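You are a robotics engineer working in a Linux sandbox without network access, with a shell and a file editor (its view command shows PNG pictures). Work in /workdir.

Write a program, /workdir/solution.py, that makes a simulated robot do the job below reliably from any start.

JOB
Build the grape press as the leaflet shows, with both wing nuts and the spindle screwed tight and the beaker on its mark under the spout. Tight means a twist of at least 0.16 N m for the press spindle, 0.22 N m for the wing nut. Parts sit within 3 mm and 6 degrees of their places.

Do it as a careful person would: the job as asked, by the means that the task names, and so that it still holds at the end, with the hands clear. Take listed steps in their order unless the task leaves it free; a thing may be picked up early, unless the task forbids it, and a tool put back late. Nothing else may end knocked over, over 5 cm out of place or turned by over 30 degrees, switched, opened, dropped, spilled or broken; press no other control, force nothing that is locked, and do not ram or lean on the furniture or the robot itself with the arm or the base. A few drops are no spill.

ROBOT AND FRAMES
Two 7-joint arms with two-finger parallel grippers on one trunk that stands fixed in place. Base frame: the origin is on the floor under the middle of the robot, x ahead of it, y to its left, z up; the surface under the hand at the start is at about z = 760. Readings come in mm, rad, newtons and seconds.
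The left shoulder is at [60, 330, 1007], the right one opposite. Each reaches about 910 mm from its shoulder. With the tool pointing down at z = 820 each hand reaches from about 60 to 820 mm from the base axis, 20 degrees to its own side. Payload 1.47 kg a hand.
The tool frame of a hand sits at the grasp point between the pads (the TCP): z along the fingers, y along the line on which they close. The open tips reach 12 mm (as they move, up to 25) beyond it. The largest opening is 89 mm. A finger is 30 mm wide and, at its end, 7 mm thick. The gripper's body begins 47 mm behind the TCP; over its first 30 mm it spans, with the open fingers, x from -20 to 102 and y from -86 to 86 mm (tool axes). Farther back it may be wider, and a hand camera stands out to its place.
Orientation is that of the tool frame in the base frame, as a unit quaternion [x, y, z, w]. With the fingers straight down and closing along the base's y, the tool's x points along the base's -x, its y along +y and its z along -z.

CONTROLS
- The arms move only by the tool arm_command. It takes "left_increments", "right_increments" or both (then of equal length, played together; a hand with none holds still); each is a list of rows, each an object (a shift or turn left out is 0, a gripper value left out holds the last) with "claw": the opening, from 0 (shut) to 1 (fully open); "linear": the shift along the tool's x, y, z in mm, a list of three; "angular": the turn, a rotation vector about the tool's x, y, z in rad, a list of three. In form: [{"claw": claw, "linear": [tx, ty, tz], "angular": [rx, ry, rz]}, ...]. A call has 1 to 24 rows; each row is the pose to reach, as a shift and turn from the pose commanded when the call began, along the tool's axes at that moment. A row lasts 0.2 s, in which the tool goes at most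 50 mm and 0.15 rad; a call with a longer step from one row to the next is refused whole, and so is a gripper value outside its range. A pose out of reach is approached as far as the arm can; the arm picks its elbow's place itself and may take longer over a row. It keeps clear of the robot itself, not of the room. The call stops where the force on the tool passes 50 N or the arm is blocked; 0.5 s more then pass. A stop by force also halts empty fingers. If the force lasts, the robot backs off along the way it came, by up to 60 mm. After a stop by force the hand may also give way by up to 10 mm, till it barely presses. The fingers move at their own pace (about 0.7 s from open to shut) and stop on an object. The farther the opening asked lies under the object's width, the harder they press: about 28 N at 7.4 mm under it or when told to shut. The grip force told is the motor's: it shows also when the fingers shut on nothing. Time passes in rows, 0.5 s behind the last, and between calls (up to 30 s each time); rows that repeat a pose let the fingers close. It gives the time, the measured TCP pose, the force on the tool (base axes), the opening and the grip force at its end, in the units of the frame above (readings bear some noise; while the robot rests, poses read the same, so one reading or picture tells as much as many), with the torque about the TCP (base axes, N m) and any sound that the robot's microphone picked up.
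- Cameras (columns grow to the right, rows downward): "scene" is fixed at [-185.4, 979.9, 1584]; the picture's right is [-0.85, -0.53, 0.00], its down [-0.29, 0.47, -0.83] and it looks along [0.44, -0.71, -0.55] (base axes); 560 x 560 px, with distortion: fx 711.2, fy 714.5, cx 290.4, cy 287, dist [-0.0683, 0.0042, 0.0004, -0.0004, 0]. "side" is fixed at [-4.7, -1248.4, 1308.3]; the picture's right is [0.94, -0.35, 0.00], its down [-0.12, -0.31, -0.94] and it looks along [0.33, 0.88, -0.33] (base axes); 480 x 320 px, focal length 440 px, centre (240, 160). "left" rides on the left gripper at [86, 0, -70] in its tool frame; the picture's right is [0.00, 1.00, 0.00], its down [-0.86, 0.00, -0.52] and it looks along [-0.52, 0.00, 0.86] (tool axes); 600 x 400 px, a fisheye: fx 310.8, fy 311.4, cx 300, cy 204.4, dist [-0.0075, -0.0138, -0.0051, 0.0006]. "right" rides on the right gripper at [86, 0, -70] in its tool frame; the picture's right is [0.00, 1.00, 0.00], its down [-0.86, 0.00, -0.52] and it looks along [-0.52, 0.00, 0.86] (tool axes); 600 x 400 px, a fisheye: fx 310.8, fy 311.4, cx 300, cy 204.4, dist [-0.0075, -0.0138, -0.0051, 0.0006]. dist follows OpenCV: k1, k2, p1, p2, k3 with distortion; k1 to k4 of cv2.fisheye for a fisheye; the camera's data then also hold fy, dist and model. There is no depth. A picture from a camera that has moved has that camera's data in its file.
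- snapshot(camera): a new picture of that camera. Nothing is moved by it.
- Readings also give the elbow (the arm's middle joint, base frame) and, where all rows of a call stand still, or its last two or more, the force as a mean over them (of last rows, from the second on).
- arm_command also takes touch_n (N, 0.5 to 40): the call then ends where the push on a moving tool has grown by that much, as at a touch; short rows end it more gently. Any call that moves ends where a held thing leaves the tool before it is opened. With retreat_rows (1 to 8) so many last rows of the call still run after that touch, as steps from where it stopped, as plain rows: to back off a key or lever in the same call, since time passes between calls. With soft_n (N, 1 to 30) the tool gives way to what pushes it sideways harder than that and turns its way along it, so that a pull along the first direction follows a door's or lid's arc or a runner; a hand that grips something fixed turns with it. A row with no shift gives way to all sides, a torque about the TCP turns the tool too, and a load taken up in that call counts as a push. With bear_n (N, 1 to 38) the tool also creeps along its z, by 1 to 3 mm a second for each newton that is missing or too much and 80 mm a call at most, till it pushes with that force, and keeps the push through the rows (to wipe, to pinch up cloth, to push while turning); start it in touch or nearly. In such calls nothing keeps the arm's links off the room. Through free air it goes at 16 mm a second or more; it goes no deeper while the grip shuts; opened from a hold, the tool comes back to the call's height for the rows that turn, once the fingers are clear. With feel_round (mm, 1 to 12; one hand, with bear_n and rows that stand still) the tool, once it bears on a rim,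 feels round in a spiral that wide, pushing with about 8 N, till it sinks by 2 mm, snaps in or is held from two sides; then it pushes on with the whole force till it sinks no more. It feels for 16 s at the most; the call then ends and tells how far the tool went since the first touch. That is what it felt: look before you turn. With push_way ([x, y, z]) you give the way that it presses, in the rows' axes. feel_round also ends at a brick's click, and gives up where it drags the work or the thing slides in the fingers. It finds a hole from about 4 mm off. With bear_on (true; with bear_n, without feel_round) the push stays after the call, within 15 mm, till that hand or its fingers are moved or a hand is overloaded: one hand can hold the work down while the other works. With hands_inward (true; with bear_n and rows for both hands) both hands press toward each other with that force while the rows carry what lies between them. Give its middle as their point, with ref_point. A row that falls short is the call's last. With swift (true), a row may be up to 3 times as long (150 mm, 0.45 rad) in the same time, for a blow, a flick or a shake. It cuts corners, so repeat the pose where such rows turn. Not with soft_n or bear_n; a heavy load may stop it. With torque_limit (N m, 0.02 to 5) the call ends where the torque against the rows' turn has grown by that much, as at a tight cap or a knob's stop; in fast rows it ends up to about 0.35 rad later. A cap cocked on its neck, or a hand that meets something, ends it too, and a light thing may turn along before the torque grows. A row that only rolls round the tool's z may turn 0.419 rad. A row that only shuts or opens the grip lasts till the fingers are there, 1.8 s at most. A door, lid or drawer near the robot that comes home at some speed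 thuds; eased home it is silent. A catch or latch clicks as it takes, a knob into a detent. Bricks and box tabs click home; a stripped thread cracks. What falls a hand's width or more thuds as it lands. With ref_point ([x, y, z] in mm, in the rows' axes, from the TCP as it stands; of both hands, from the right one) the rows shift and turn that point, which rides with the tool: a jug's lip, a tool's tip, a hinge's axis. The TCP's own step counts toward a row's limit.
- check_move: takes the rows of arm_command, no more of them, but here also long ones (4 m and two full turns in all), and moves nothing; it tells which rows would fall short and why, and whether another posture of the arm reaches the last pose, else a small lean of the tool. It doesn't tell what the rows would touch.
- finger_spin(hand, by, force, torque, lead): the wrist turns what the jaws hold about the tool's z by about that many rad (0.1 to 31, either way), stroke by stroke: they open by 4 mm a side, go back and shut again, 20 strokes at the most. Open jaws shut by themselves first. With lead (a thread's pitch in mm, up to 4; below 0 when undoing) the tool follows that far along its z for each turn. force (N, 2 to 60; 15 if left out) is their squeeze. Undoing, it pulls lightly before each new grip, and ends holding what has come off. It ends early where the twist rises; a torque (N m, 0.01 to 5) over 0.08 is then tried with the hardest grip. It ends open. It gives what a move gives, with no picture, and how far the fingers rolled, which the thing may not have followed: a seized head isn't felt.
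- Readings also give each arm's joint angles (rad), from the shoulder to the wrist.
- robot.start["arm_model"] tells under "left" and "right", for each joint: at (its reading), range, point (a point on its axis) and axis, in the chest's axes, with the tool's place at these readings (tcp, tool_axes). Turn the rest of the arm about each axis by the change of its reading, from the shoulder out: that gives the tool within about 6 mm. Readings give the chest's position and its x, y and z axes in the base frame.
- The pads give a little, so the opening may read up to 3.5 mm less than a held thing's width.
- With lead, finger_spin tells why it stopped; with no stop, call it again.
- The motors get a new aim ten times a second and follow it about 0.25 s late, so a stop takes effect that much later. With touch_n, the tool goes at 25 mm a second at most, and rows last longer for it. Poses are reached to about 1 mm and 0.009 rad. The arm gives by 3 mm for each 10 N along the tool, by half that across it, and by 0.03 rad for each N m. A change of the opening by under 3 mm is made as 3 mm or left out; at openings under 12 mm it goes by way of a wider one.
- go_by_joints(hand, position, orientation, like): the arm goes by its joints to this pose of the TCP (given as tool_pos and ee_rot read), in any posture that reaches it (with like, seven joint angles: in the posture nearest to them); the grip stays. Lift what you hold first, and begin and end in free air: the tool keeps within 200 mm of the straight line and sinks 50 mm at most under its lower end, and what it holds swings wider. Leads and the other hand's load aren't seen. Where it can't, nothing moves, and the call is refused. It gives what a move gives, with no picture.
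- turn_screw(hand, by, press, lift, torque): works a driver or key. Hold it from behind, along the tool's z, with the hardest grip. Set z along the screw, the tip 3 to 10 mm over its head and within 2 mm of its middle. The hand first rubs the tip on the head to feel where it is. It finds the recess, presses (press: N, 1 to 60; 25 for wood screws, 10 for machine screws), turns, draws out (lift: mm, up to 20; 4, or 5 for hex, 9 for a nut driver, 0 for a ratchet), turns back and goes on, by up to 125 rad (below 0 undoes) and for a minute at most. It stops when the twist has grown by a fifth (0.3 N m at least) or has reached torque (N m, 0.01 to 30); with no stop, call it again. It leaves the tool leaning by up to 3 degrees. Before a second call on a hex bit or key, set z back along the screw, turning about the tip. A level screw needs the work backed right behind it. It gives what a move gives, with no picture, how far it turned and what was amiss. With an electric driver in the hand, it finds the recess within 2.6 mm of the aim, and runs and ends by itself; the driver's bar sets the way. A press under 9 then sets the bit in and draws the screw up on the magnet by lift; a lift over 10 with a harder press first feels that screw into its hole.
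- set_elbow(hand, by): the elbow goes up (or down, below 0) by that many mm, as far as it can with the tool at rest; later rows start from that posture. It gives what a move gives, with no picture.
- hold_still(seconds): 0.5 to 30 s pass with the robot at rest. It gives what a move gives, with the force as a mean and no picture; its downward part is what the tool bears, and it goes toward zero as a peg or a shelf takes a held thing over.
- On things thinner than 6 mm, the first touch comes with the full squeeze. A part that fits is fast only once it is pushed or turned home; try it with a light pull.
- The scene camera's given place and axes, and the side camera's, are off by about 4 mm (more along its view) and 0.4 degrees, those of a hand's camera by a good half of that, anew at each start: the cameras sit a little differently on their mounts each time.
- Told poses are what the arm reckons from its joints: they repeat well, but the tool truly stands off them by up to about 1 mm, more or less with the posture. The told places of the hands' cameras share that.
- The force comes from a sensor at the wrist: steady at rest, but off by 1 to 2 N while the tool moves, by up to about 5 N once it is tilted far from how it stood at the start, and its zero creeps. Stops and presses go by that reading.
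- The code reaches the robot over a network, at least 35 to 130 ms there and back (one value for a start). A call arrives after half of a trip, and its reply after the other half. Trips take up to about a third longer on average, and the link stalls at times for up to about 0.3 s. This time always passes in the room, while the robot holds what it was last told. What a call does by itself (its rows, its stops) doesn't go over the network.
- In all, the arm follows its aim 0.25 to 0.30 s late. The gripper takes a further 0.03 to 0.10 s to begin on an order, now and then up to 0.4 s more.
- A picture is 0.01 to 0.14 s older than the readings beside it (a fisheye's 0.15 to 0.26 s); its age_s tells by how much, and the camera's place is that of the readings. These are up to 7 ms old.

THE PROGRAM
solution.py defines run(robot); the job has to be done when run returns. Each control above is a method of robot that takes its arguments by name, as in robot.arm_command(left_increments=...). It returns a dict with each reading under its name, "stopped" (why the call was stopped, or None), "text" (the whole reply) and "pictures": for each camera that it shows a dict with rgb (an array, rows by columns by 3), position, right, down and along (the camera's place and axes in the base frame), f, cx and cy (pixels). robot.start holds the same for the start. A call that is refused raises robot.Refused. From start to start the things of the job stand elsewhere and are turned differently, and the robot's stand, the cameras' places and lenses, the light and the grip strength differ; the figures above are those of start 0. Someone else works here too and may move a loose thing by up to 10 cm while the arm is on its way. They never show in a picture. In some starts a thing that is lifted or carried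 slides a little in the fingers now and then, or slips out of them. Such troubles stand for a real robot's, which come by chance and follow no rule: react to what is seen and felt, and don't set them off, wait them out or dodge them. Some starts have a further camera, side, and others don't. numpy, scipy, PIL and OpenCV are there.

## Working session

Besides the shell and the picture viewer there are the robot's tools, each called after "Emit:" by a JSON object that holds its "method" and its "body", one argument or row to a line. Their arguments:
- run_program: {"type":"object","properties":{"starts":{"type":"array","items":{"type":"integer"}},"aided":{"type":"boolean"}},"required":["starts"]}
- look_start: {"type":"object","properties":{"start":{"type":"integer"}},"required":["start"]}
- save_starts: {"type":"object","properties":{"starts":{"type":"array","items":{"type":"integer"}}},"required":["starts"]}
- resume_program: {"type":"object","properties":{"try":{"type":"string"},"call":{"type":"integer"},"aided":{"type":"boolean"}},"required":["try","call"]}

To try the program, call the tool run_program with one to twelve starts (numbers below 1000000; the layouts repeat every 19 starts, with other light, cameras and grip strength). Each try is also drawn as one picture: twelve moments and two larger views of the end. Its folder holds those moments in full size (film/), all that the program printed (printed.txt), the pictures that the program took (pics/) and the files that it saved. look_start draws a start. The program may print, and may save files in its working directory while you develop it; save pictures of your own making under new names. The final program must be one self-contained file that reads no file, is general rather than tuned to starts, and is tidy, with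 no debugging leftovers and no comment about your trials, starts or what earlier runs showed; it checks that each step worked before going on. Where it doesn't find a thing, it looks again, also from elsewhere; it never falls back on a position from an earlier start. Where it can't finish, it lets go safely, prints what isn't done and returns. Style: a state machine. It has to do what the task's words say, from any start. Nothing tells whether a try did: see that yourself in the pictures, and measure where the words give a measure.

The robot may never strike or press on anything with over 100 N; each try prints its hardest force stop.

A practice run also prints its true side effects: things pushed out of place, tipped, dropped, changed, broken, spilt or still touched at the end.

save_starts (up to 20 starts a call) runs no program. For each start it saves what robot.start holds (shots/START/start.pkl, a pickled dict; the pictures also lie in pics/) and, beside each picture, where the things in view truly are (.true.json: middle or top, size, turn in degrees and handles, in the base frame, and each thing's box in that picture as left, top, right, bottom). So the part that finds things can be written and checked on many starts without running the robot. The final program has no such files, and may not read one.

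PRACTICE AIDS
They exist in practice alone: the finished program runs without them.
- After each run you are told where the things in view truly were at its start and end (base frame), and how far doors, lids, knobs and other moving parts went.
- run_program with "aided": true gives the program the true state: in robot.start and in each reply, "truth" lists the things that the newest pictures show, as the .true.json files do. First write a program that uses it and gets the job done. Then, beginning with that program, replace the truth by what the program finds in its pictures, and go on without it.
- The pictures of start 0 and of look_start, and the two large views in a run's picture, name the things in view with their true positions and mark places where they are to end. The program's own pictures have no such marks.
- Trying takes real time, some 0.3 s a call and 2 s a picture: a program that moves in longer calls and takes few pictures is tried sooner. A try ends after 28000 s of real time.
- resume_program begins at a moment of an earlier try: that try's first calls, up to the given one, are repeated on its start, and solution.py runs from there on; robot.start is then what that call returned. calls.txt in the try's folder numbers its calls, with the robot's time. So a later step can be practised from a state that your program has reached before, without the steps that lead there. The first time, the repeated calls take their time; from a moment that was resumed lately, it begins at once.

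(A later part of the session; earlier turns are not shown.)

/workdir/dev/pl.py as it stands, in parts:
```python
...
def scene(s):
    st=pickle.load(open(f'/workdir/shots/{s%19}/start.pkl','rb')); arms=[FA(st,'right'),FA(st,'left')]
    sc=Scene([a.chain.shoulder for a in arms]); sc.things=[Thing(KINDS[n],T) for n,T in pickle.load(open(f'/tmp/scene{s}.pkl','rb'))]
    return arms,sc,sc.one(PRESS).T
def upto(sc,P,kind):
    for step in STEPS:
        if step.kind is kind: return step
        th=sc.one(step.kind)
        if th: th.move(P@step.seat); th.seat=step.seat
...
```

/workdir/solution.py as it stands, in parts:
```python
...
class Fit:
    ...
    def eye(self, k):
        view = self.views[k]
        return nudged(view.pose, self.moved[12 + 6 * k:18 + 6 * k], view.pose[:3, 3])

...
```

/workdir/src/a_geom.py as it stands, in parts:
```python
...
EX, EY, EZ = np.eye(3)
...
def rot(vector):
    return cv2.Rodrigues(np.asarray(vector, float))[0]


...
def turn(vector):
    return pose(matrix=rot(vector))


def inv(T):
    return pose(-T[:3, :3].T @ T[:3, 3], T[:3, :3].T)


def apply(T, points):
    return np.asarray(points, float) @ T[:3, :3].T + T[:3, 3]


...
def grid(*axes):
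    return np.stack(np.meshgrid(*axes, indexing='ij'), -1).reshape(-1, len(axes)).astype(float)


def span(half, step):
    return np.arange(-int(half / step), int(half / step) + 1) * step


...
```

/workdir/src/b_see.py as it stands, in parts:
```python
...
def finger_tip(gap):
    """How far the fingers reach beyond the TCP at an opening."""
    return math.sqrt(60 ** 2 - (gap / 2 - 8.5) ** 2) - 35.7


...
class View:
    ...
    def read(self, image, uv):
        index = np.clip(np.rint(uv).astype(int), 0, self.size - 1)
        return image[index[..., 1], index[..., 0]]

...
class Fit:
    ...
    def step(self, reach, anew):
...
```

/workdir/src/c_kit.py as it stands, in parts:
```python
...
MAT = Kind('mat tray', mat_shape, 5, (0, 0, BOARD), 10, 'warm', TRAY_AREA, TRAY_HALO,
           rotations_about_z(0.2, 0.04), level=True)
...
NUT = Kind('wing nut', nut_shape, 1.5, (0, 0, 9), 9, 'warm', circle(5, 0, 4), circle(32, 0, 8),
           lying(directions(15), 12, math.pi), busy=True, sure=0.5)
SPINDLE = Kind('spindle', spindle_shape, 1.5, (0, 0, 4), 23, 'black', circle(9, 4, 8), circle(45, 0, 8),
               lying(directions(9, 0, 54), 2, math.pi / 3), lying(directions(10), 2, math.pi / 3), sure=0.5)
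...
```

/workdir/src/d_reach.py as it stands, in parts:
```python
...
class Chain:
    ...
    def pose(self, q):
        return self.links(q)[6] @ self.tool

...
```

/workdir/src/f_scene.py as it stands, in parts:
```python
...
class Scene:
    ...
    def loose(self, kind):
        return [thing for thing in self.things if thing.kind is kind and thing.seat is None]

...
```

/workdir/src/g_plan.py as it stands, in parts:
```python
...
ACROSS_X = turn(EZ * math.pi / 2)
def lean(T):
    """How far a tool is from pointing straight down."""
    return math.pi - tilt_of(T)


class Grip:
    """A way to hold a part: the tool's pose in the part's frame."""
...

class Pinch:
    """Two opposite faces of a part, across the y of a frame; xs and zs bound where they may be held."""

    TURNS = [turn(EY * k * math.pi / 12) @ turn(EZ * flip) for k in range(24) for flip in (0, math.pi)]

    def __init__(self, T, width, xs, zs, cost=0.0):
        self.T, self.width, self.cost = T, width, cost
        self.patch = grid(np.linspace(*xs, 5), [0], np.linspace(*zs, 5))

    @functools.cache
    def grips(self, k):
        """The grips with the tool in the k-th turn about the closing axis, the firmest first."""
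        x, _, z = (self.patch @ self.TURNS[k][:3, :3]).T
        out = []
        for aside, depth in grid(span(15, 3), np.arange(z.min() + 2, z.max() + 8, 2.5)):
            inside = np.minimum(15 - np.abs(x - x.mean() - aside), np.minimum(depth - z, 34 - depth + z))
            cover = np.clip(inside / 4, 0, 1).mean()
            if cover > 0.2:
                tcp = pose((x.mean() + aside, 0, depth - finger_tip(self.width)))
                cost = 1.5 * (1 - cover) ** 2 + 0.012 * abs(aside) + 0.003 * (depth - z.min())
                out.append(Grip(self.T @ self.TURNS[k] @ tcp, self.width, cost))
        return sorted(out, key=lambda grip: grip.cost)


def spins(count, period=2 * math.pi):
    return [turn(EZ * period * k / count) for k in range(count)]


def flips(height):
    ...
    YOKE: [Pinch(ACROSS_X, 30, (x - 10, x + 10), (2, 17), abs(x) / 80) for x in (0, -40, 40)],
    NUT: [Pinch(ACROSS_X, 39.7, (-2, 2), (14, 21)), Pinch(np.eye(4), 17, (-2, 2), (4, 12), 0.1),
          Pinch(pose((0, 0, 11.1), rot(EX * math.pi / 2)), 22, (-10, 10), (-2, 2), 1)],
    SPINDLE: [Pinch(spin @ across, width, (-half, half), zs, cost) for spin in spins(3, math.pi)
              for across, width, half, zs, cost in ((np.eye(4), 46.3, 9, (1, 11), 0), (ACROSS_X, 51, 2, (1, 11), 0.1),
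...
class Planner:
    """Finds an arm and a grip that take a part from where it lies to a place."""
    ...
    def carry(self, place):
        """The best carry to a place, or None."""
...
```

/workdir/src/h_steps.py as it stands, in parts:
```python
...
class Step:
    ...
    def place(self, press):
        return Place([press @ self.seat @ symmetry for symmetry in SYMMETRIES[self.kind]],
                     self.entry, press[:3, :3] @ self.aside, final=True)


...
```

View /workdir/pics/a.png

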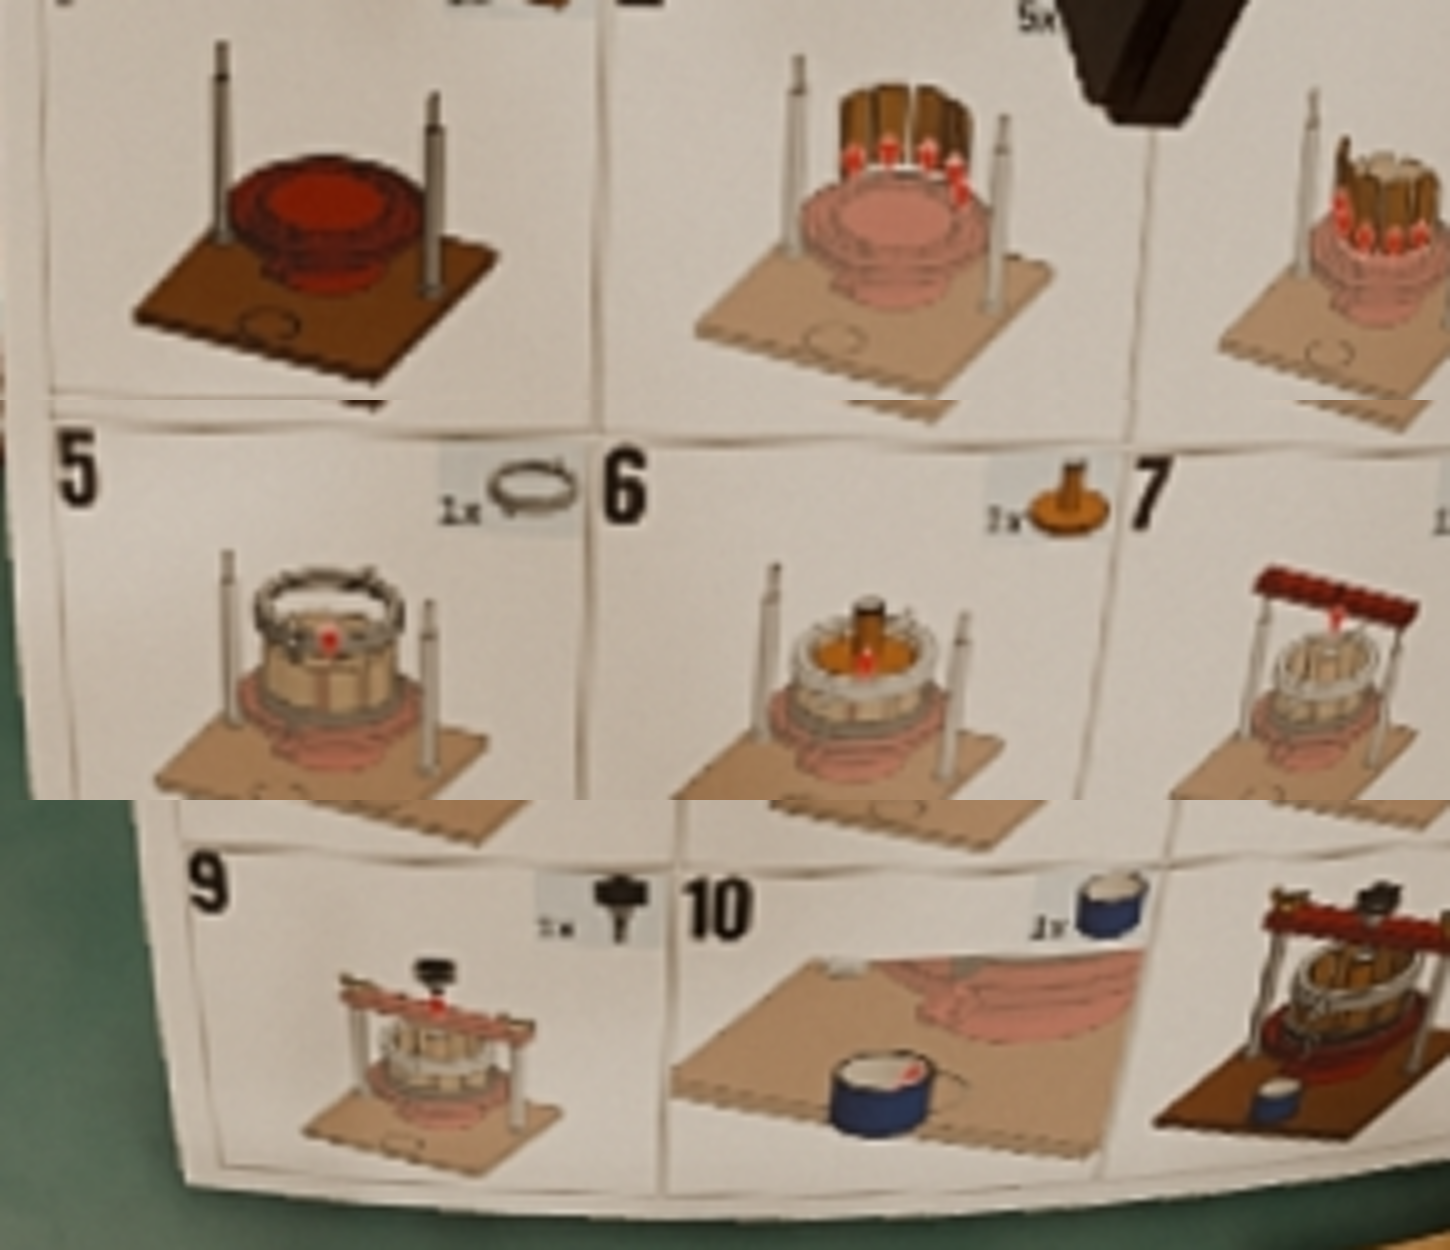

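```bash
cd /workdir && cat > /tmp/p5.py <<'EOF'
exec(open('/workdir/dev/pl.py').read())
for s in map(int,sys.argv[1:]):
    arms,sc,P=scene(s); step=upto(sc,P,NUT); M=sc.one(MAT).T
    for th in sc.loose(NUT):
        t=time.time(); c=Planner(arms,sc,th).carry(step.place(P))
        L=inv(M)@th.T
        print(s,'at',th.centre.round(0),'mat',apply(L,NUT.middle).round(0),'axis',th.T[:3,2].round(2),'wing',th.T[:3,0].round(2),'low',apply(th.T,NUT.corners)[:,2].min().round(1), 'OK %s w%.0f %.0f>%.0f'%(c.arm.name,c.grip.width,np.degrees(lean(th.T@c.grip.T)),np.degrees(lean(c.goal@c.grip.T))) if c else 'FAIL','%.1fs'%(time.time()-t))
EOF
OPENBLAS_NUM_THREADS=1 timeout -s INT 500 python3 -u /tmp/p5.py $(seq 0 18)
```

```text
0 at [ 377. -442.  779.] mat [ -25. -133.  779.] axis [-1.   -0.03 -0.07] wing [ 0.02 -1.    0.01] low 770.4 FAIL 2.1s
0 at [ 431. -458.  769.] mat [  29. -149.  769.] axis [-0.64 -0.76 -0.07] wing [ 0.76 -0.64  0.01] low 760.6 FAIL 0.2s
1 at [ 351. -556.  769.] mat [-101. -147.  769.] axis [-0.91 -0.41 -0.01] wing [-0.39  0.85  0.36] low 759.4 FAIL 0.3s
1 at [ 347. -495.  780.] mat [-105.  -85.  780.] axis [-0.42  0.9  -0.08] wing [0.87 0.42 0.27] low 771.6 FAIL 0.5s
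2 at [ 405. -514.  769.] mat [   2. -152.  769.] axis [-0.96 -0.26 -0.07] wing [ 0.24 -0.95  0.19] low 760.6 FAIL 0.3s
2 at [ 277. -509.  768.] mat [-126. -148.  768.] axis [-0.96 -0.27 -0.04] wing [ 0.27 -0.91 -0.31] low 759.4 FAIL 0.2s
3 at [ 284. -559.  768.] mat [-117. -147.  768.] axis [-1.    0.04 -0.01] wing [0.04 0.95 0.32] low 759.5 FAIL 0.3s
3 at [ 390. -544.  779.] mat [ -12. -129.  779.] axis [-0.26  0.95  0.16] wing [-0.91 -0.3   0.3 ] low 769.0 FAIL 0.7s
4 at [ 477. -566.  781.] mat [  23. -107.  781.] axis [ 0.44 -0.89 -0.08] wing [ 0.85  0.45 -0.26] low 772.5 FAIL 0.5s
4 at [ 310. -607.  769.] mat [-143. -148.  769.] axis [-0.92  0.39  0.  ] wing [0.36 0.87 0.34] low 760.0 FAIL 0.3s
5 at [ 508. -566.  769.] mat [   1. -149.  769.] axis [-0.  0.  1.] wing [-0.77 -0.64 -0.  ] low 760.0 FAIL 0.2s
5 at [ 379. -553.  778.] mat [-128. -134.  778.] axis [-0.99  0.14 -0.07] wing [0.02 0.58 0.82] low 759.5 FAIL 0.6s
6 at [ 379. -507.  769.] mat [-124. -146.  769.] axis [-0.92  0.39  0.03] wing [0.37 0.86 0.36] low 759.6 FAIL 0.2s
6 at [ 519. -474.  780.] mat [  16. -113.  780.] axis [ 0.04 -1.   -0.07] wing [ 0.96  0.05 -0.26] low 771.9 FAIL 0.5s
7 at [ 312. -444.  780.] mat [-142. -133.  780.] axis [ 0.94 -0.34 -0.1 ] wing [ 0.34  0.94 -0.  ] low 771.6 OK right w40 36>60 0.4s
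7 at [ 368. -460.  770.] mat [ -86. -149.  770.] axis [-0.03 -1.   -0.06] wing [ 0.96 -0.04  0.26] low 761.6 FAIL 0.2s
8 at [ 434. -571.  780.] mat [ -68. -111.  780.] axis [ 0.5  -0.86 -0.11] wing [ 0.86  0.5  -0.01] low 771.8 OK right w40 51>45 0.5s
8 at [ 517. -606.  768.] mat [  15. -146.  769.] axis [ 0.18  0.98 -0.  ] wing [-0.93  0.17  0.32] low 759.7 FAIL 0.2s
9 at [ 277. -499.  781.] mat [-135. -120.  781.] axis [ 0.82  0.57 -0.09] wing [ 0.57 -0.78  0.27] low 772.7 FAIL 0.5s
9 at [ 347. -472.  781.] mat [-64. -94. 781.] axis [-0.91 -0.41 -0.07] wing [-0.41  0.87  0.26] low 772.5 FAIL 0.5s
10 at [ 392. -538.  781.] mat [-61. -75. 781.] axis [ 0.34 -0.94  0.1 ] wing [0.88 0.35 0.33] low 771.0 FAIL 0.5s
10 at [ 524. -614.  769.] mat [  69. -154.  769.] axis [ 0.06  0.99 -0.08] wing [-0.96  0.08  0.26] low 760.6 FAIL 0.2s
11 at [ 425. -515.  781.] mat [ -78. -105.  781.] axis [-0.48  0.68 -0.56] wing [0.82 0.58 0.  ] low 772.1 FAIL 0.3s
11 at [ 382. -575.  768.] mat [-121. -166.  768.] axis [-0.8   0.59 -0.06] wing [-0.56 -0.79 -0.27] low 760.0 FAIL 0.3s
12 at [ 471. -656.  769.] mat [ -30. -146.  769.] axis [0.49 0.87 0.01] wing [-0.82  0.46  0.33] low 760.1 FAIL 0.2s
12 at [ 414. -655.  769.] mat [ -87. -146.  769.] axis [ 0.99 -0.12 -0.05] wing [0.13 0.93 0.33] low 759.8 FAIL 0.3s
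13 at [ 417. -554.  769.] mat [  16. -146.  769.] axis [0. 0. 1.] wing [-0.94  0.33  0.  ] low 760.0 OK right w40 0>0 0.3s
13 at [ 327. -573.  768.] mat [ -74. -164.  768.] axis [-0.74  0.67 -0.06] wing [0.64 0.72 0.26] low 760.0 FAIL 0.3s
14 at [ 345. -512.  769.] mat [ -57. -152.  769.] axis [0. 0. 1.] wing [ 0.98 -0.18 -0.  ] low 760.1 OK right w40 0>0 0.1s
14 at [ 262. -520.  769.] mat [-140. -161.  769.] axis [-0.39  0.92 -0.06] wing [0.88 0.39 0.26] low 760.7 FAIL 0.2s
15 at [ 474. -511.  781.] mat [ -30. -101.  781.] axis [ 0. -0.  1.] wing [-0. -1. -0.] low 772.0 OK right w40 0>0 0.0s
15 at [ 432. -576.  769.] mat [ -73. -167.  769.] axis [ 0.83 -0.55 -0.08] wing [0.55 0.79 0.27] low 760.8 FAIL 0.3s
16 at [ 414. -399.  781.] mat [ 11. -91. 781.] axis [ 0.11  0.83 -0.55] wing [-0.99  0.14  0.  ] low 771.7 FAIL 0.2s
16 at [ 336. -405.  780.] mat [-66. -97. 781.] axis [-0.21 -0.81 -0.55] wing [ 0.97 -0.25 -0.01] low 771.5 OK right w40 63>60 0.1s
17 at [ 440. -571.  768.] mat [-112. -160.  768.] axis [ 0.46  0.89 -0.07] wing [ 0.87 -0.42  0.26] low 759.6 FAIL 0.2s
17 at [ 410. -486.  780.] mat [-142.  -75.  780.] axis [ 0.5  -0.86  0.08] wing [-0.86 -0.5  -0.01] low 770.1 OK right w40 40>45 0.3s
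18 at [ 323. -662.  767.] mat [-130. -153.  767.] axis [-1.    0.07 -0.06] wing [0.05 0.96 0.26] low 758.7 FAIL 0.2s
18 at [ 388. -645.  777.] mat [ -65. -136.  777.] axis [ 0.64  0.03 -0.76] wing [0.47 0.78 0.43] low 758.8 FAIL 0.1s
```

```bash
cd /workdir && python3 - <<'EOF'
import re
p='src/g_plan.py'; s=open(p).read()
a=s.index('class Pinch:'); b=s.index('def spins(')
s=s[:a]+'''class Pinch:
    """Two opposite faces of a part, across the y of a frame; xs and zs bound where they may be held.

    skew: how far each face lies aside of the other, along x.
    """

    TURNS = [turn(EY * k * math.pi / 12) @ turn(EZ * flip) for k in range(24) for flip in (0, math.pi)]

    def __init__(self, T, width, xs, zs, cost=0.0, skew=0.0, step=2.5):
        self.T, self.width, self.cost, self.step = T, width, cost, step
        self.patches = np.array([grid(np.linspace(*xs, 5) + side * skew, [0], np.linspace(*zs, 5)) for side in (-1, 1)])

    @functools.cache
    def grips(self, k):
        """The grips with the tool in the k-th turn about the closing axis, the firmest first."""
        x, _, z = np.moveaxis(self.patches @ self.TURNS[k][:3, :3], 2, 0)
        out = []
        for aside, depth in grid(span(15, 1.2 * self.step), np.arange(z.min() + 2, z.max() + 8, self.step)):
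            inside = np.minimum(15 - np.abs(x - x.mean() - aside), np.minimum(depth - z, 34 - depth + z))
            cover = np.clip(inside / 4, 0, 1).mean(1).min()
            if cover > 0.25:
                tcp = pose((x.mean() + aside, 0, depth - finger_tip(self.width)))
                cost = 1.5 * (1 - cover) ** 2 + 0.012 * abs(aside) + 0.003 * (depth - z.min())
                out.append(Grip(self.T @ self.TURNS[k] @ tcp, self.width, cost))
        return sorted(out, key=lambda grip: grip.cost)


'''+s[b:]
a=s.index('    NUT: [Pinch('); b=s.index('    SPINDLE: [Pinch')
s=s[:a]+'''    NUT: [Pinch(turn(EZ * roll) @ ACROSS_X, 39.7, (-0.5, 0.5), (15, 21), abs(roll) / 2, 13 * roll, 1)
          for roll in (0, -0.13, 0.13, -0.26, 0.26)]
    + [Pinch(np.eye(4), 17, (-2, 2), (4, 12), 0.1)]
    + [Pinch(pose((0, 0, 11.1), rot(EX * math.pi / 2)), 22, (-10, 10), (-2, 2), 0.5, step=1.5)],
'''+s[b:]
open(p,'w').write(s)
EOF
sed -i 's/c=Planner(arms,sc,th).carry/c=Planner(arms,sc,th,0.3).carry/; s/w%.0f %.0f>%.0f.%(c.arm.name,c.grip.width,/w%.0f c%.2f %.0f>%.0f'"'"'%(c.arm.name,c.grip.width,c.grip.cost,/' /tmp/p5.py
OPENBLAS_NUM_THREADS=1 timeout -s INT 500 python3 -u /tmp/p5.py $(seq 0 18)
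```

```text
0 at [ 377. -442.  779.] mat [ -25. -133.  779.] axis [-1.   -0.03 -0.07] wing [ 0.02 -1.    0.01] low 770.4 OK right w40 c0.18 37>60 4.1s
0 at [ 431. -458.  769.] mat [  29. -149.  769.] axis [-0.64 -0.76 -0.07] wing [ 0.76 -0.64  0.01] low 760.6 OK right w40 c0.84 64>30 1.6s
1 at [ 351. -556.  769.] mat [-101. -147.  769.] axis [-0.91 -0.41 -0.01] wing [-0.39  0.85  0.36] low 759.4 FAIL 2.0s
1 at [ 347. -495.  780.] mat [-105.  -85.  780.] axis [-0.42  0.9  -0.08] wing [0.87 0.42 0.27] low 771.6 OK right w40 c0.72 19>75 3.8s
2 at [ 405. -514.  769.] mat [   2. -152.  769.] axis [-0.96 -0.26 -0.07] wing [ 0.24 -0.95  0.19] low 760.6 FAIL 1.6s
2 at [ 277. -509.  768.] mat [-126. -148.  768.] axis [-0.96 -0.27 -0.04] wing [ 0.27 -0.91 -0.31] low 759.4 FAIL 1.5s
3 at [ 284. -559.  768.] mat [-117. -147.  768.] axis [-1.    0.04 -0.01] wing [0.04 0.95 0.32] low 759.5 FAIL 1.7s
3 at [ 390. -544.  779.] mat [ -12. -129.  779.] axis [-0.26  0.95  0.16] wing [-0.91 -0.3   0.3 ] low 769.0 OK right w40 c0.53 21>60 3.3s
4 at [ 477. -566.  781.] mat [  23. -107.  781.] axis [ 0.44 -0.89 -0.08] wing [ 0.85  0.45 -0.26] low 772.5 OK right w40 c0.69 35>60 1.9s
4 at [ 310. -607.  769.] mat [-143. -148.  769.] axis [-0.92  0.39  0.  ] wing [0.36 0.87 0.34] low 760.0 FAIL 2.1s
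5 at [ 508. -566.  769.] mat [   1. -149.  769.] axis [-0.  0.  1.] wing [-0.77 -0.64 -0.  ] low 760.0 OK right w40 c0.46 0>0 0.6s
5 at [ 379. -553.  778.] mat [-128. -134.  778.] axis [-0.99  0.14 -0.07] wing [0.02 0.58 0.82] low 759.5 FAIL 2.2s
6 at [ 379. -507.  769.] mat [-124. -146.  769.] axis [-0.92  0.39  0.03] wing [0.37 0.86 0.36] low 759.6 FAIL 1.6s
6 at [ 519. -474.  780.] mat [  16. -113.  780.] axis [ 0.04 -1.   -0.07] wing [ 0.96  0.05 -0.26] low 771.9 OK right w40 c0.37 19>75 2.3s
7 at [ 312. -444.  780.] mat [-142. -133.  780.] axis [ 0.94 -0.34 -0.1 ] wing [ 0.34  0.94 -0.  ] low 771.6 OK right w40 c0.18 36>60 3.2s
7 at [ 368. -460.  770.] mat [ -86. -149.  770.] axis [-0.03 -1.   -0.06] wing [ 0.96 -0.04  0.26] low 761.6 OK right w40 c0.38 49>45 1.5s
8 at [ 434. -571.  780.] mat [ -68. -111.  780.] axis [ 0.5  -0.86 -0.11] wing [ 0.86  0.5  -0.01] low 771.8 OK right w40 c0.18 36>60 2.2s
8 at [ 517. -606.  768.] mat [  15. -146.  769.] axis [ 0.18  0.98 -0.  ] wing [-0.93  0.17  0.32] low 759.7 FAIL 1.5s
9 at [ 277. -499.  781.] mat [-135. -120.  781.] axis [ 0.82  0.57 -0.09] wing [ 0.57 -0.78  0.27] low 772.7 OK right w40 c0.32 50>45 1.5s
9 at [ 347. -472.  781.] mat [-64. -94. 781.] axis [-0.91 -0.41 -0.07] wing [-0.41  0.87  0.26] low 772.5 OK right w40 c0.70 49>45 2.4s
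10 at [ 392. -538.  781.] mat [-61. -75. 781.] axis [ 0.34 -0.94  0.1 ] wing [0.88 0.35 0.33] low 771.0 OK right w40 c0.37 10>75 2.1s
10 at [ 524. -614.  769.] mat [  69. -154.  769.] axis [ 0.06  0.99 -0.08] wing [-0.96  0.08  0.26] low 760.6 OK right w40 c0.49 20>75 1.6s
11 at [ 425. -515.  781.] mat [ -78. -105.  781.] axis [-0.48  0.68 -0.56] wing [0.82 0.58 0.  ] low 772.1 OK right w40 c0.69 49>75 1.4s
11 at [ 382. -575.  768.] mat [-121. -166.  768.] axis [-0.8   0.59 -0.06] wing [-0.56 -0.79 -0.27] low 760.0 FAIL 2.0s
12 at [ 471. -656.  769.] mat [ -30. -146.  769.] axis [0.49 0.87 0.01] wing [-0.82  0.46  0.33] low 760.1 FAIL 1.7s
12 at [ 414. -655.  769.] mat [ -87. -146.  769.] axis [ 0.99 -0.12 -0.05] wing [0.13 0.93 0.33] low 759.8 FAIL 1.9s
13 at [ 417. -554.  769.] mat [  16. -146.  769.] axis [0. 0. 1.] wing [-0.94  0.33  0.  ] low 760.0 OK right w40 c0.05 0>0 2.2s
13 at [ 327. -573.  768.] mat [ -74. -164.  768.] axis [-0.74  0.67 -0.06] wing [0.64 0.72 0.26] low 760.0 FAIL 1.8s
14 at [ 345. -512.  769.] mat [ -57. -152.  769.] axis [0. 0. 1.] wing [ 0.98 -0.18 -0.  ] low 760.1 OK right w40 c0.05 0>0 0.3s
14 at [ 262. -520.  769.] mat [-140. -161.  769.] axis [-0.39  0.92 -0.06] wing [0.88 0.39 0.26] low 760.7 FAIL 2.5s
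15 at [ 474. -511.  781.] mat [ -30. -101.  781.] axis [ 0. -0.  1.] wing [-0. -1. -0.] low 772.0 OK right w40 c0.03 0>0 0.0s
15 at [ 432. -576.  769.] mat [ -73. -167.  769.] axis [ 0.83 -0.55 -0.08] wing [0.55 0.79 0.27] low 760.8 OK right w40 c0.69 35>60 1.6s
16 at [ 414. -399.  781.] mat [ 11. -91. 781.] axis [ 0.11  0.83 -0.55] wing [-0.99  0.14  0.  ] low 771.7 FAIL 1.7s
16 at [ 336. -405.  780.] mat [-66. -97. 781.] axis [-0.21 -0.81 -0.55] wing [ 0.97 -0.25 -0.01] low 771.5 OK right w40 c0.89 63>60 1.1s
17 at [ 440. -571.  768.] mat [-112. -160.  768.] axis [ 0.46  0.89 -0.07] wing [ 0.87 -0.42  0.26] low 759.6 FAIL 1.4s
17 at [ 410. -486.  780.] mat [-142.  -75.  780.] axis [ 0.5  -0.86  0.08] wing [-0.86 -0.5  -0.01] low 770.1 OK right w40 c0.15 40>45 2.0s
18 at [ 323. -662.  767.] mat [-130. -153.  767.] axis [-1.    0.07 -0.06] wing [0.05 0.96 0.26] low 758.7 FAIL 1.7s
18 at [ 388. -645.  777.] mat [ -65. -136.  777.] axis [ 0.64  0.03 -0.76] wing [0.47 0.78 0.43] low 758.8 FAIL 0.5s
```

```bash
cd /workdir && grep -v "^call\|^$" runs/013_start15/printed.txt | cut -c1-330 | head -40; tail -5 runs/013_start15/calls.txt | cut -c1-200; head -12 runs/012_start15/calls.txt | cut -c1-220; tail -22 runs/012_start15/printed.txt | cut -c1-300
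```

```text
start time: 285.9 [979.    81.81] F [-0.3 -0.2 -0.2] M [ 0.03 -0.04  0.06] gap 39.5 []
step time: 287.1 [979.    80.67] F [-0.3 -0.2 -0.2] M [ 0.03 -0.03  0.09] gap 39.5 []
step time: 288.4 [979.    79.45] F [-0.4 -0.1 -0.3] M [ 0.02 -0.06  0.1 ] gap 39.5 []
step time: 289.6 [979.    78.56] F [-0.3  0.  -0.3] M [ 0.   -0.05  0.09] gap 39.5 []
step time: 290.8 [978.9   77.25] F [-0.5 -0.2 -0.2] M [ 0.02 -0.06  0.12] gap 39.5 []
step time: 292.0 [978.9   76.19] F [-0.4 -0.2 -0.1] M [ 0.02 -0.06  0.13] gap 39.5 []
step time: 293.2 [978.9   74.89] F [-0.4 -0.1 -0.3] M [ 0.   -0.04  0.13] gap 39.5 []
step time: 294.4 [978.9   73.99] F [-0.5 -0.3 -0.3] M [ 0.03 -0.08  0.18] gap 39.5 []
step time: 295.6 [978.9   72.76] F [-0.2 -0.2 -0.2] M [ 0.02 -0.02  0.15] gap 39.5 []
step time: 296.8 [978.9   71.77] F [-0.3 -0.3 -0.1] M [ 0.02 -0.04  0.19] gap 39.5 []
step time: 298.0 [978.9   70.46] F [-0.7 -0.3 -0.1] M [-0.03 -0.13  0.2 ] gap 39.5 []
step time: 299.2 [978.9   69.38] F [ 0.1 -0.2 -0.3] M [0.03 0.01 0.22] gap 39.5 []
step time: 300.4 [978.9   68.24] F [-0.5 -0.3 -0.1] M [ 0.   -0.1   0.26] gap 39.5 []
step time: 301.6 [978.9   67.16] F [-1.2 -0.2  0.6] M [ 0.01 -0.04  0.27] gap 39.5 []
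step time: 302.8 [978.9   65.92] F [ 0.5 -0.1 -0.2] M [0.06 0.03 0.22] gap 39.5 []
step time: 304.0 [978.9   64.84] F [ 0.6 -0.2 -0.2] M [-0.01 -0.2   0.24] gap 39.5 []
step time: 305.2 [978.9  63.6] F [-0.1 -0.3  0. ] M [0.1  0.16 0.18] gap 39.5 []
step time: 306.4 [978.8   62.68] F [-1.8 -0.5  1. ] M [ 0.07 -0.01  0.3 ] gap 39.5 []
step time: 307.6 [978.7   61.59] F [ 0.   0.1 -0.1] M [-0.02 -0.11  0.25] gap 39.5 []
step time: 308.8 [978.7   60.51] F [-2.7  0.7  0.1] M [0.02 0.01 0.25] gap 39.5 []
step time: 310.0 [978.7   59.08] F [-1.3 -0.4 -0.3] M [ 0.   -0.1   0.24] gap 39.5 []
step time: 311.2 [978.7  58. ] F [-0.8 -0.2  0.3] M [0.07 0.05 0.19] gap 39.5 []
step time: 312.4 [978.6   56.82] F [ 0.2 -0.2 -0.4] M [0.05 0.04 0.2 ] gap 39.5 []
step time: 313.6 [978.6   55.54] F [ 0.  -0.1 -0.3] M [0.07 0.04 0.17] gap 39.5 []
step time: 314.8 [978.6   54.41] F [-0.8  1.5 -0.1] M [0.1  0.1  0.15] gap 39.5 []
step time: 316.0 [978.5   53.34] F [-1.2 -0.1  0. ] M [0.03 0.01 0.18] gap 39.5 []
step time: 317.2 [978.5   52.11] F [-2.9  0.6  0.2] M [ 0.05 -0.01  0.16] gap 39.5 []
step time: 318.4 [978.5   50.82] F [-2.2 -0.1  0.4] M [ 0.05 -0.01  0.16] gap 39.2 []
step time: 319.6 [978.5   50.06] F [-3.   0.9  0.1] M [ 0.   -0.05  0.15] gap 39.2 []
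step time: 320.8 [978.5   48.67] F [-2.5  1.1  0.1] M [0.09 0.05 0.12] gap 39.2 []
step time: 322.0 [978.5   47.29] F [-3.1  1.   0. ] M [0.04 0.   0.06] gap 38.8 []
back time: 323.2 [978.4   47.39] F [-1.2  1.6 -0.3] M [ 0.02 -0.11 -0.23] gap 38.8 []
back time: 324.4 [978.4   47.65] F [-1.6  1.9 -0.2] M [ 0.09  0.07 -0.27] gap 38.8 []
back time: 325.6 [978.4   48.26] F [-1.8  1.9 -0.3] M [ 0.02 -0.11 -0.25] gap 38.8 []
back time: 326.8 [978.4   49.03] F [-3.5  1.7  0.4] M [ 0.09 -0.02 -0.15] gap 38.8 []
back time: 328.0 [978.4  49.7] F [ 1.   0.9 -0.2] M [ 0.08 -0.02 -0.3 ] gap 38.8 []
back time: 329.2 [978.4   50.42] F [-4.7  1.4  0.9] M [-0.06 -0.11 -0.1 ] gap 38.8 []
back time: 330.4 [978.4   50.67] F [ 0.9  0.8 -0.3] M [ 0.13  0.15 -0.18] gap 38.8 []
back time: 331.6 [978.4   51.44] F [-0.6  0.1  0.3] M [ 0.11  0.19 -0.16] gap 38.8 []
back time: 332.8 [978.3  51.8] F [-1.9  0.2  1. ] M [ 0.02  0.08 -0.08] gap 38.8 []
192 363.0 s arm_command
193 364.2 s arm_command
194 365.4 s arm_command
195 366.6 s arm_command
196 367.8 s arm_command
1 3.2 s go_by_joints
2 4.5 s go_by_joints
3 5.5 s hold_still
4 5.6 s snapshot
5 8.0 s go_by_joints
6 9.0 s hold_still
7 9.1 s snapshot
8 11.9 s go_by_joints
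9 13.0 s hold_still
10 13.0 s snapshot
11 14.8 s go_by_joints
12 15.8 s hold_still
stroke time: 241.3 [980.8 -60.1] F [-1.9  2.2 -0.1] M [ 0.11 -0.05  0.02] gap 39.5 []
stroke time: 253.6 [980.1  -60.41] F [-4.   1.6 -0.3] M [ 0.17 -0.29  0.04] gap 39.5 []
stroke time: 264.9 [979.7  -60.16] F [-4.8  2.2  0.9] M [ 0.05 -0.07  0.03] gap 39.5 []
stroke time: 276.8 [979.3  -60.41] F [-2.6  1.7  0.8] M [ 0.03 -0.06  0.03] gap 39.5 []
stroke time: 283.3 [979.1   85.06] F [-0.6  0.2 -0.3] M [ 0.02 -0.06 -0.08] gap 39.5 ['stopped in row 6 (right hand): the torque grew by the amount asked; the commanded pose is now the measured one']
step time: 285.9 [979.1   81.81] F [-0.3 -0.2 -0.2] M [ 0.03 -0.04  0.06] gap 39.5 []
step time: 288.2 [979.1   78.39] F [-0.4 -0.3 -0.2] M [ 0.05 -0.04  0.07] gap 39.5 []
step time: 290.9 [979.    75.05] F [-0.5 -0.3 -0.2] M [ 0.04 -0.06  0.09] gap 39.5 []
step time: 293.5 [979.    71.61] F [-0.1 -0.2 -0.4] M [ 0.01 -0.02  0.13] gap 39.5 []
step time: 295.8 [979.    70.05] F [-1.1 -0.2 -0.1] M [-0.04 -0.3  -0.06] gap 39.5 []
step time: 297.8 [979.    69.64] F [0.2 0.  0. ] M [ 0.   -0.11 -0.08] gap 39.5 []
step time: 299.8 [979.    69.38] F [-1.6 -0.3  0.5] M [-0.03 -0.24 -0.06] gap 39.5 []
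step time: 301.9 [979.    69.07] F [ 0.1 -0.2 -0.1] M [0.06 0.12 0.02] gap 39.5 []
0.1 0.0 23.4 24.3 0.1
10 10.0 24.5 24.3 0.1
20 20.0 24.4 24.3 0.1
30 30.0 24.1 23.65 0.1
40 40.0 23.3 23.0 0.1
50 50.0 22.1 21.5 0.3
60 60.0 20.2 20.0 0.0
75 75.2 17.6 16.23142857142857 1.3
89 88.8 13.3 11.56857142857143 0.6
```

```bash
cd /workdir && cut -c1-110 runs/014_start15/printed.txt | head -62; grep -h "stopped" runs/01[01]*/printed.txt | cut -c1-420 | head -5
```

```text
start time: 357.0 [980.8 -28.6] F [ 0.  -0.1 -0.5] M [0. 0. 0.] gap 57.2 ['fingers rolled: 2.304', 'strokes: 3
shut time: 361.1 [977.6  -28.49] F [-0.2 -0.3 -0.3] M [ 0.01 -0.06  0.05] gap 16.5 []
step time: 363.5 [977.6  -30.02] F [-0.5 -0.3  0.2] M [ 0.01 -0.01  0.25] gap 16.5 []
step time: 364.7 [977.7  -31.91] F [ 0.1  0.  -0.2] M [ 0.02 -0.01  0.22] gap 16.5 []
step time: 365.9 [977.7  -33.46] F [-0.1 -0.1 -0.3] M [ 0.04 -0.03  0.23] gap 16.8 []
step time: 367.1 [977.8  -35.06] F [-0.1  0.1 -0.2] M [ 0.03 -0.03  0.22] gap 16.8 []
  rest time: 368.6 [977.8  -35.17] F [-0.6 -0.1 -0.1] M [ 0.05 -0.05  0.17] gap 16.8 []
step time: 369.8 [977.8  -36.83] F [-0.4 -0.2 -0.1] M [ 0.05 -0.01  0.2 ] gap 16.8 []
step time: 371.0 [977.9  -38.79] F [-0.1 -0.1 -0.3] M [ 0.01 -0.02  0.2 ] gap 16.8 []
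step time: 372.2 [978.2  -40.35] F [-2.4  0.8  0.1] M [0.09 0.   0.17] gap 16.8 []
step time: 373.4 [978.2 -42.2] F [ 0.2  0.  -0.3] M [ 0.05 -0.06  0.16] gap 16.8 []
  rest time: 375.0 [978.2 -42.2] F [ 1.4 -0.1 -0.3] M [ 0.03 -0.08  0.16] gap 16.8 []
step time: 376.2 [978.2  -43.94] F [1.9 1.6 1.3] M [ 0.05 -0.04  0.16] gap 16.8 []
step time: 377.4 [978.2  -45.69] F [0.6 2.5 1.5] M [ 0.06 -0.02  0.13] gap 17.2 []
step time: 378.6 [978.3  -47.54] F [2.2 2.3 1.4] M [ 0.02 -0.06  0.12] gap 16.8 []
step time: 379.8 [978.3  -49.18] F [2.2 1.8 1.3] M [ 0.07 -0.07  0.12] gap 16.8 []
  rest time: 381.4 [978.3  -49.18] F [2.5 2.  1.1] M [ 0.08 -0.11  0.1 ] gap 16.8 []
step time: 382.6 [978.3  -51.18] F [0.6 2.8 1.9] M [ 0.02 -0.04 -0.03] gap 16.8 []
step time: 383.8 [978.4  -52.46] F [1.  2.4 1.7] M [ 0.08 -0.01  0.08] gap 16.8 []
step time: 385.0 [978.4  -54.51] F [2.1 2.2 1.3] M [ 0.07 -0.09  0.08] gap 16.8 []
step time: 386.2 [978.5  -55.95] F [2.1 2.1 1.3] M [ 0.06 -0.06  0.07] gap 16.8 []
  rest time: 387.7 [978.5  -55.95] F [2.3 2.  1.3] M [ 0.08 -0.04  0.05] gap 16.8 []
step time: 388.9 [978.6 -58. ] F [2.4 2.2 1.3] M [ 0.09 -0.09  0.02] gap 16.8 []
step time: 390.1 [978.7  -59.85] F [2.1 2.3 1.2] M [ 0.12 -0.11  0.01] gap 16.5 []
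step time: 391.3 [978.7  -61.44] F [2.1 2.1 1.3] M [ 0.06 -0.07  0.01] gap 16.5 []
step time: 392.5 [978.8  -63.03] F [2.3 2.6 1.2] M [ 0.1  -0.07  0.  ] gap 16.5 []
  rest time: 394.1 [978.8  -63.03] F [2.3 2.6 1.2] M [ 0.1  -0.07 -0.01] gap 16.5 []
step time: 395.3 [978.8  -64.84] F [1.6 2.3 1.4] M [ 0.04 -0.1   0.01] gap 16.0 []
step time: 396.5 [978.8  -66.17] F [1.7 1.8 1.3] M [ 0.33 -0.07  0.22] gap 16.0 []
step time: 397.7 [978.9  -67.41] F [1.4 1.9 1.4] M [ 0.16 -0.28  0.39] gap 16.5 []
step time: 398.9 [978.9  -69.06] F [1.8 1.9 1.6] M [ 0.27 -0.19  0.53] gap 16.8 []
  rest time: 400.5 [978.9  -69.06] F [1.7 2.1 1.5] M [ 0.19 -0.27  0.5 ] gap 16.8 []
step time: 401.7 [978.9  -70.62] F [1.9 1.8 1.6] M [ 0.23 -0.25  0.71] gap 16.8 []
step time: 402.9 [978.9  -72.02] F [3.1 1.5 1.1] M [ 0.09 -0.22  0.77] gap 17.5 []
step time: 404.1 [978.9  -73.49] F [1.8 2.1 1.9] M [ 0.24 -0.18  1.05] gap 17.5 []
step time: 405.3 [979.   -75.21] F [1.7 1.5 1.7] M [ 0.21 -0.24  1.1 ] gap 18.0 []
  rest time: 406.8 [978.9  -75.46] F [2.1 2.1 1.2] M [-0.04 -0.42  0.87] gap 18.0 []
step time: 408.0 [979.   -76.77] F [1.9 1.6 1.8] M [ 0.14 -0.29  1.11] gap 18.5 []
step time: 409.2 [978.9  -78.56] F [2.4 1.9 1.4] M [-0.11 -0.48  1.01] gap 18.5 []
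step time: 410.4 [979.   -80.18] F [2.5 1.  2. ] M [ 0.32 -0.11  1.08] gap 18.8 []
step time: 411.6 [978.9  -81.81] F [1.9 1.6 2.1] M [ 0.15 -0.27  1.18] gap 18.8 []
  rest time: 413.2 [978.9  -81.97] F [3.  0.8 1.7] M [ 0.32 -0.1   0.97] gap 18.8 []
step time: 414.4 [978.9 -84. ] F [2.4 1.9 1.7] M [-0.08 -0.44  0.93] gap 19.5 []
step time: 415.6 [978.9  -85.54] F [2.6 1.7 1.5] M [-0.07 -0.43  0.92] gap 20.5 []
step time: 416.8 [978.7  -87.25] F [2.4 1.8 1.7] M [ 0.12 -0.28  0.88] gap 20.8 []
step time: 418.0 [978.7  -88.87] F [2.8 1.7 1.3] M [-0.04 -0.41  0.9 ] gap 21.5 []
  rest time: 419.5 [978.7  -88.87] F [2.3 2.3 1.6] M [-0.04 -0.4   0.89] gap 21.2 []
step time: 420.7 [978.7  -90.65] F [2.7 3.7 1.2] M [-0.07 -0.46  0.91] gap 21.5 []
step time: 421.9 [978.7  -92.43] F [2.9 3.6 1.4] M [ 0.03 -0.33  0.88] gap 22.5 []
step time: 423.1 [978.6  -94.13] F [2.7 4.3 1.6] M [ 0.16 -0.25  0.96] gap 22.8 []
step time: 424.4 [978.6  -95.68] F [3.2 4.3 1.2] M [-0.07 -0.39  0.9 ] gap 23.5 []
  rest time: 425.9 [978.5  -95.68] F [3.1 4.  1.5] M [ 0.19 -0.21  0.86] gap 23.2 []
step time: 427.1 [978.5  -97.54] F [4.9 5.5 0.8] M [-0.04 -0.38  0.88] gap 23.5 []
step time: 428.3 [978.5  -99.24] F [3.6 6.2 0.9] M [-0.02 -0.35  0.85] gap 24.0 []
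step time: 429.5 [ 978.5  -101.03] F [3.7 6.1 0.9] M [ 0.03 -0.32  0.84] gap 24.8 []
step time: 430.7 [ 978.4  -102.91] F [4.2 6.1 0.9] M [ 0.08 -0.32  0.84] gap 25.2 []
  rest time: 432.3 [ 978.4  -102.91] F [4.1 6.2 1. ] M [ 0.22 -0.21  0.84] gap 24.8 []
step time: 433.7 [ 978.3  -104.54] F [3.3 5.7 1.5] M [ 0.19 -0.2   0.86] gap 25.2 []
 [ 566.5  -217.8   985.5    89.84  179.89] F [-0.5  0.   0.1] M [-0.02 -0.06  0.  ] gap 39.5 ["stopped in row 7 (right hand): the force on the tool changed by as much as was asked; the commanded pose now lies on the row's line, as far along as the tool got"]
 [ 567.1  -217.6   990.     89.84  179.89] F [-0.7  0.  -0.3] M [ 0.02 -0.05  0.  ] gap 39.5 ["stopped in row 6 (right hand): the force on the tool changed by as much as was asked; the commanded pose now lies on the row's line, as far along as the tool got"]
 [ 565.9  -217.9   985.9    89.84  179.84] F [ 2.2 -0.9  0.4] M [ 0.   -0.11  0.  ] gap 39.5 ["stopped in row 7 (right hand): the force on the tool changed by as much as was asked; the commanded pose now lies on the row's line, as far along as the tool got"]
 [ 565.9  -215.5   992.6    89.84  179.89] F [-0.5  0.1  0.3] M [-0.02 -0.05  0.  ] gap 39.5 ["stopped in row 5 (right hand): the force on the tool changed by as much as was asked; the commanded pose now lies on the row's line, as far along as the tool got"]
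 [ 565.6  -218.2   986.     89.92  179.77] F [-0.2  0.4  0.4] M [-0.02  0.04  0.02] gap 39.5 ["stopped in row 6 (right hand): the force on the tool changed by as much as was asked; the commanded pose now lies on the row's line, as far along as the tool got"]
```

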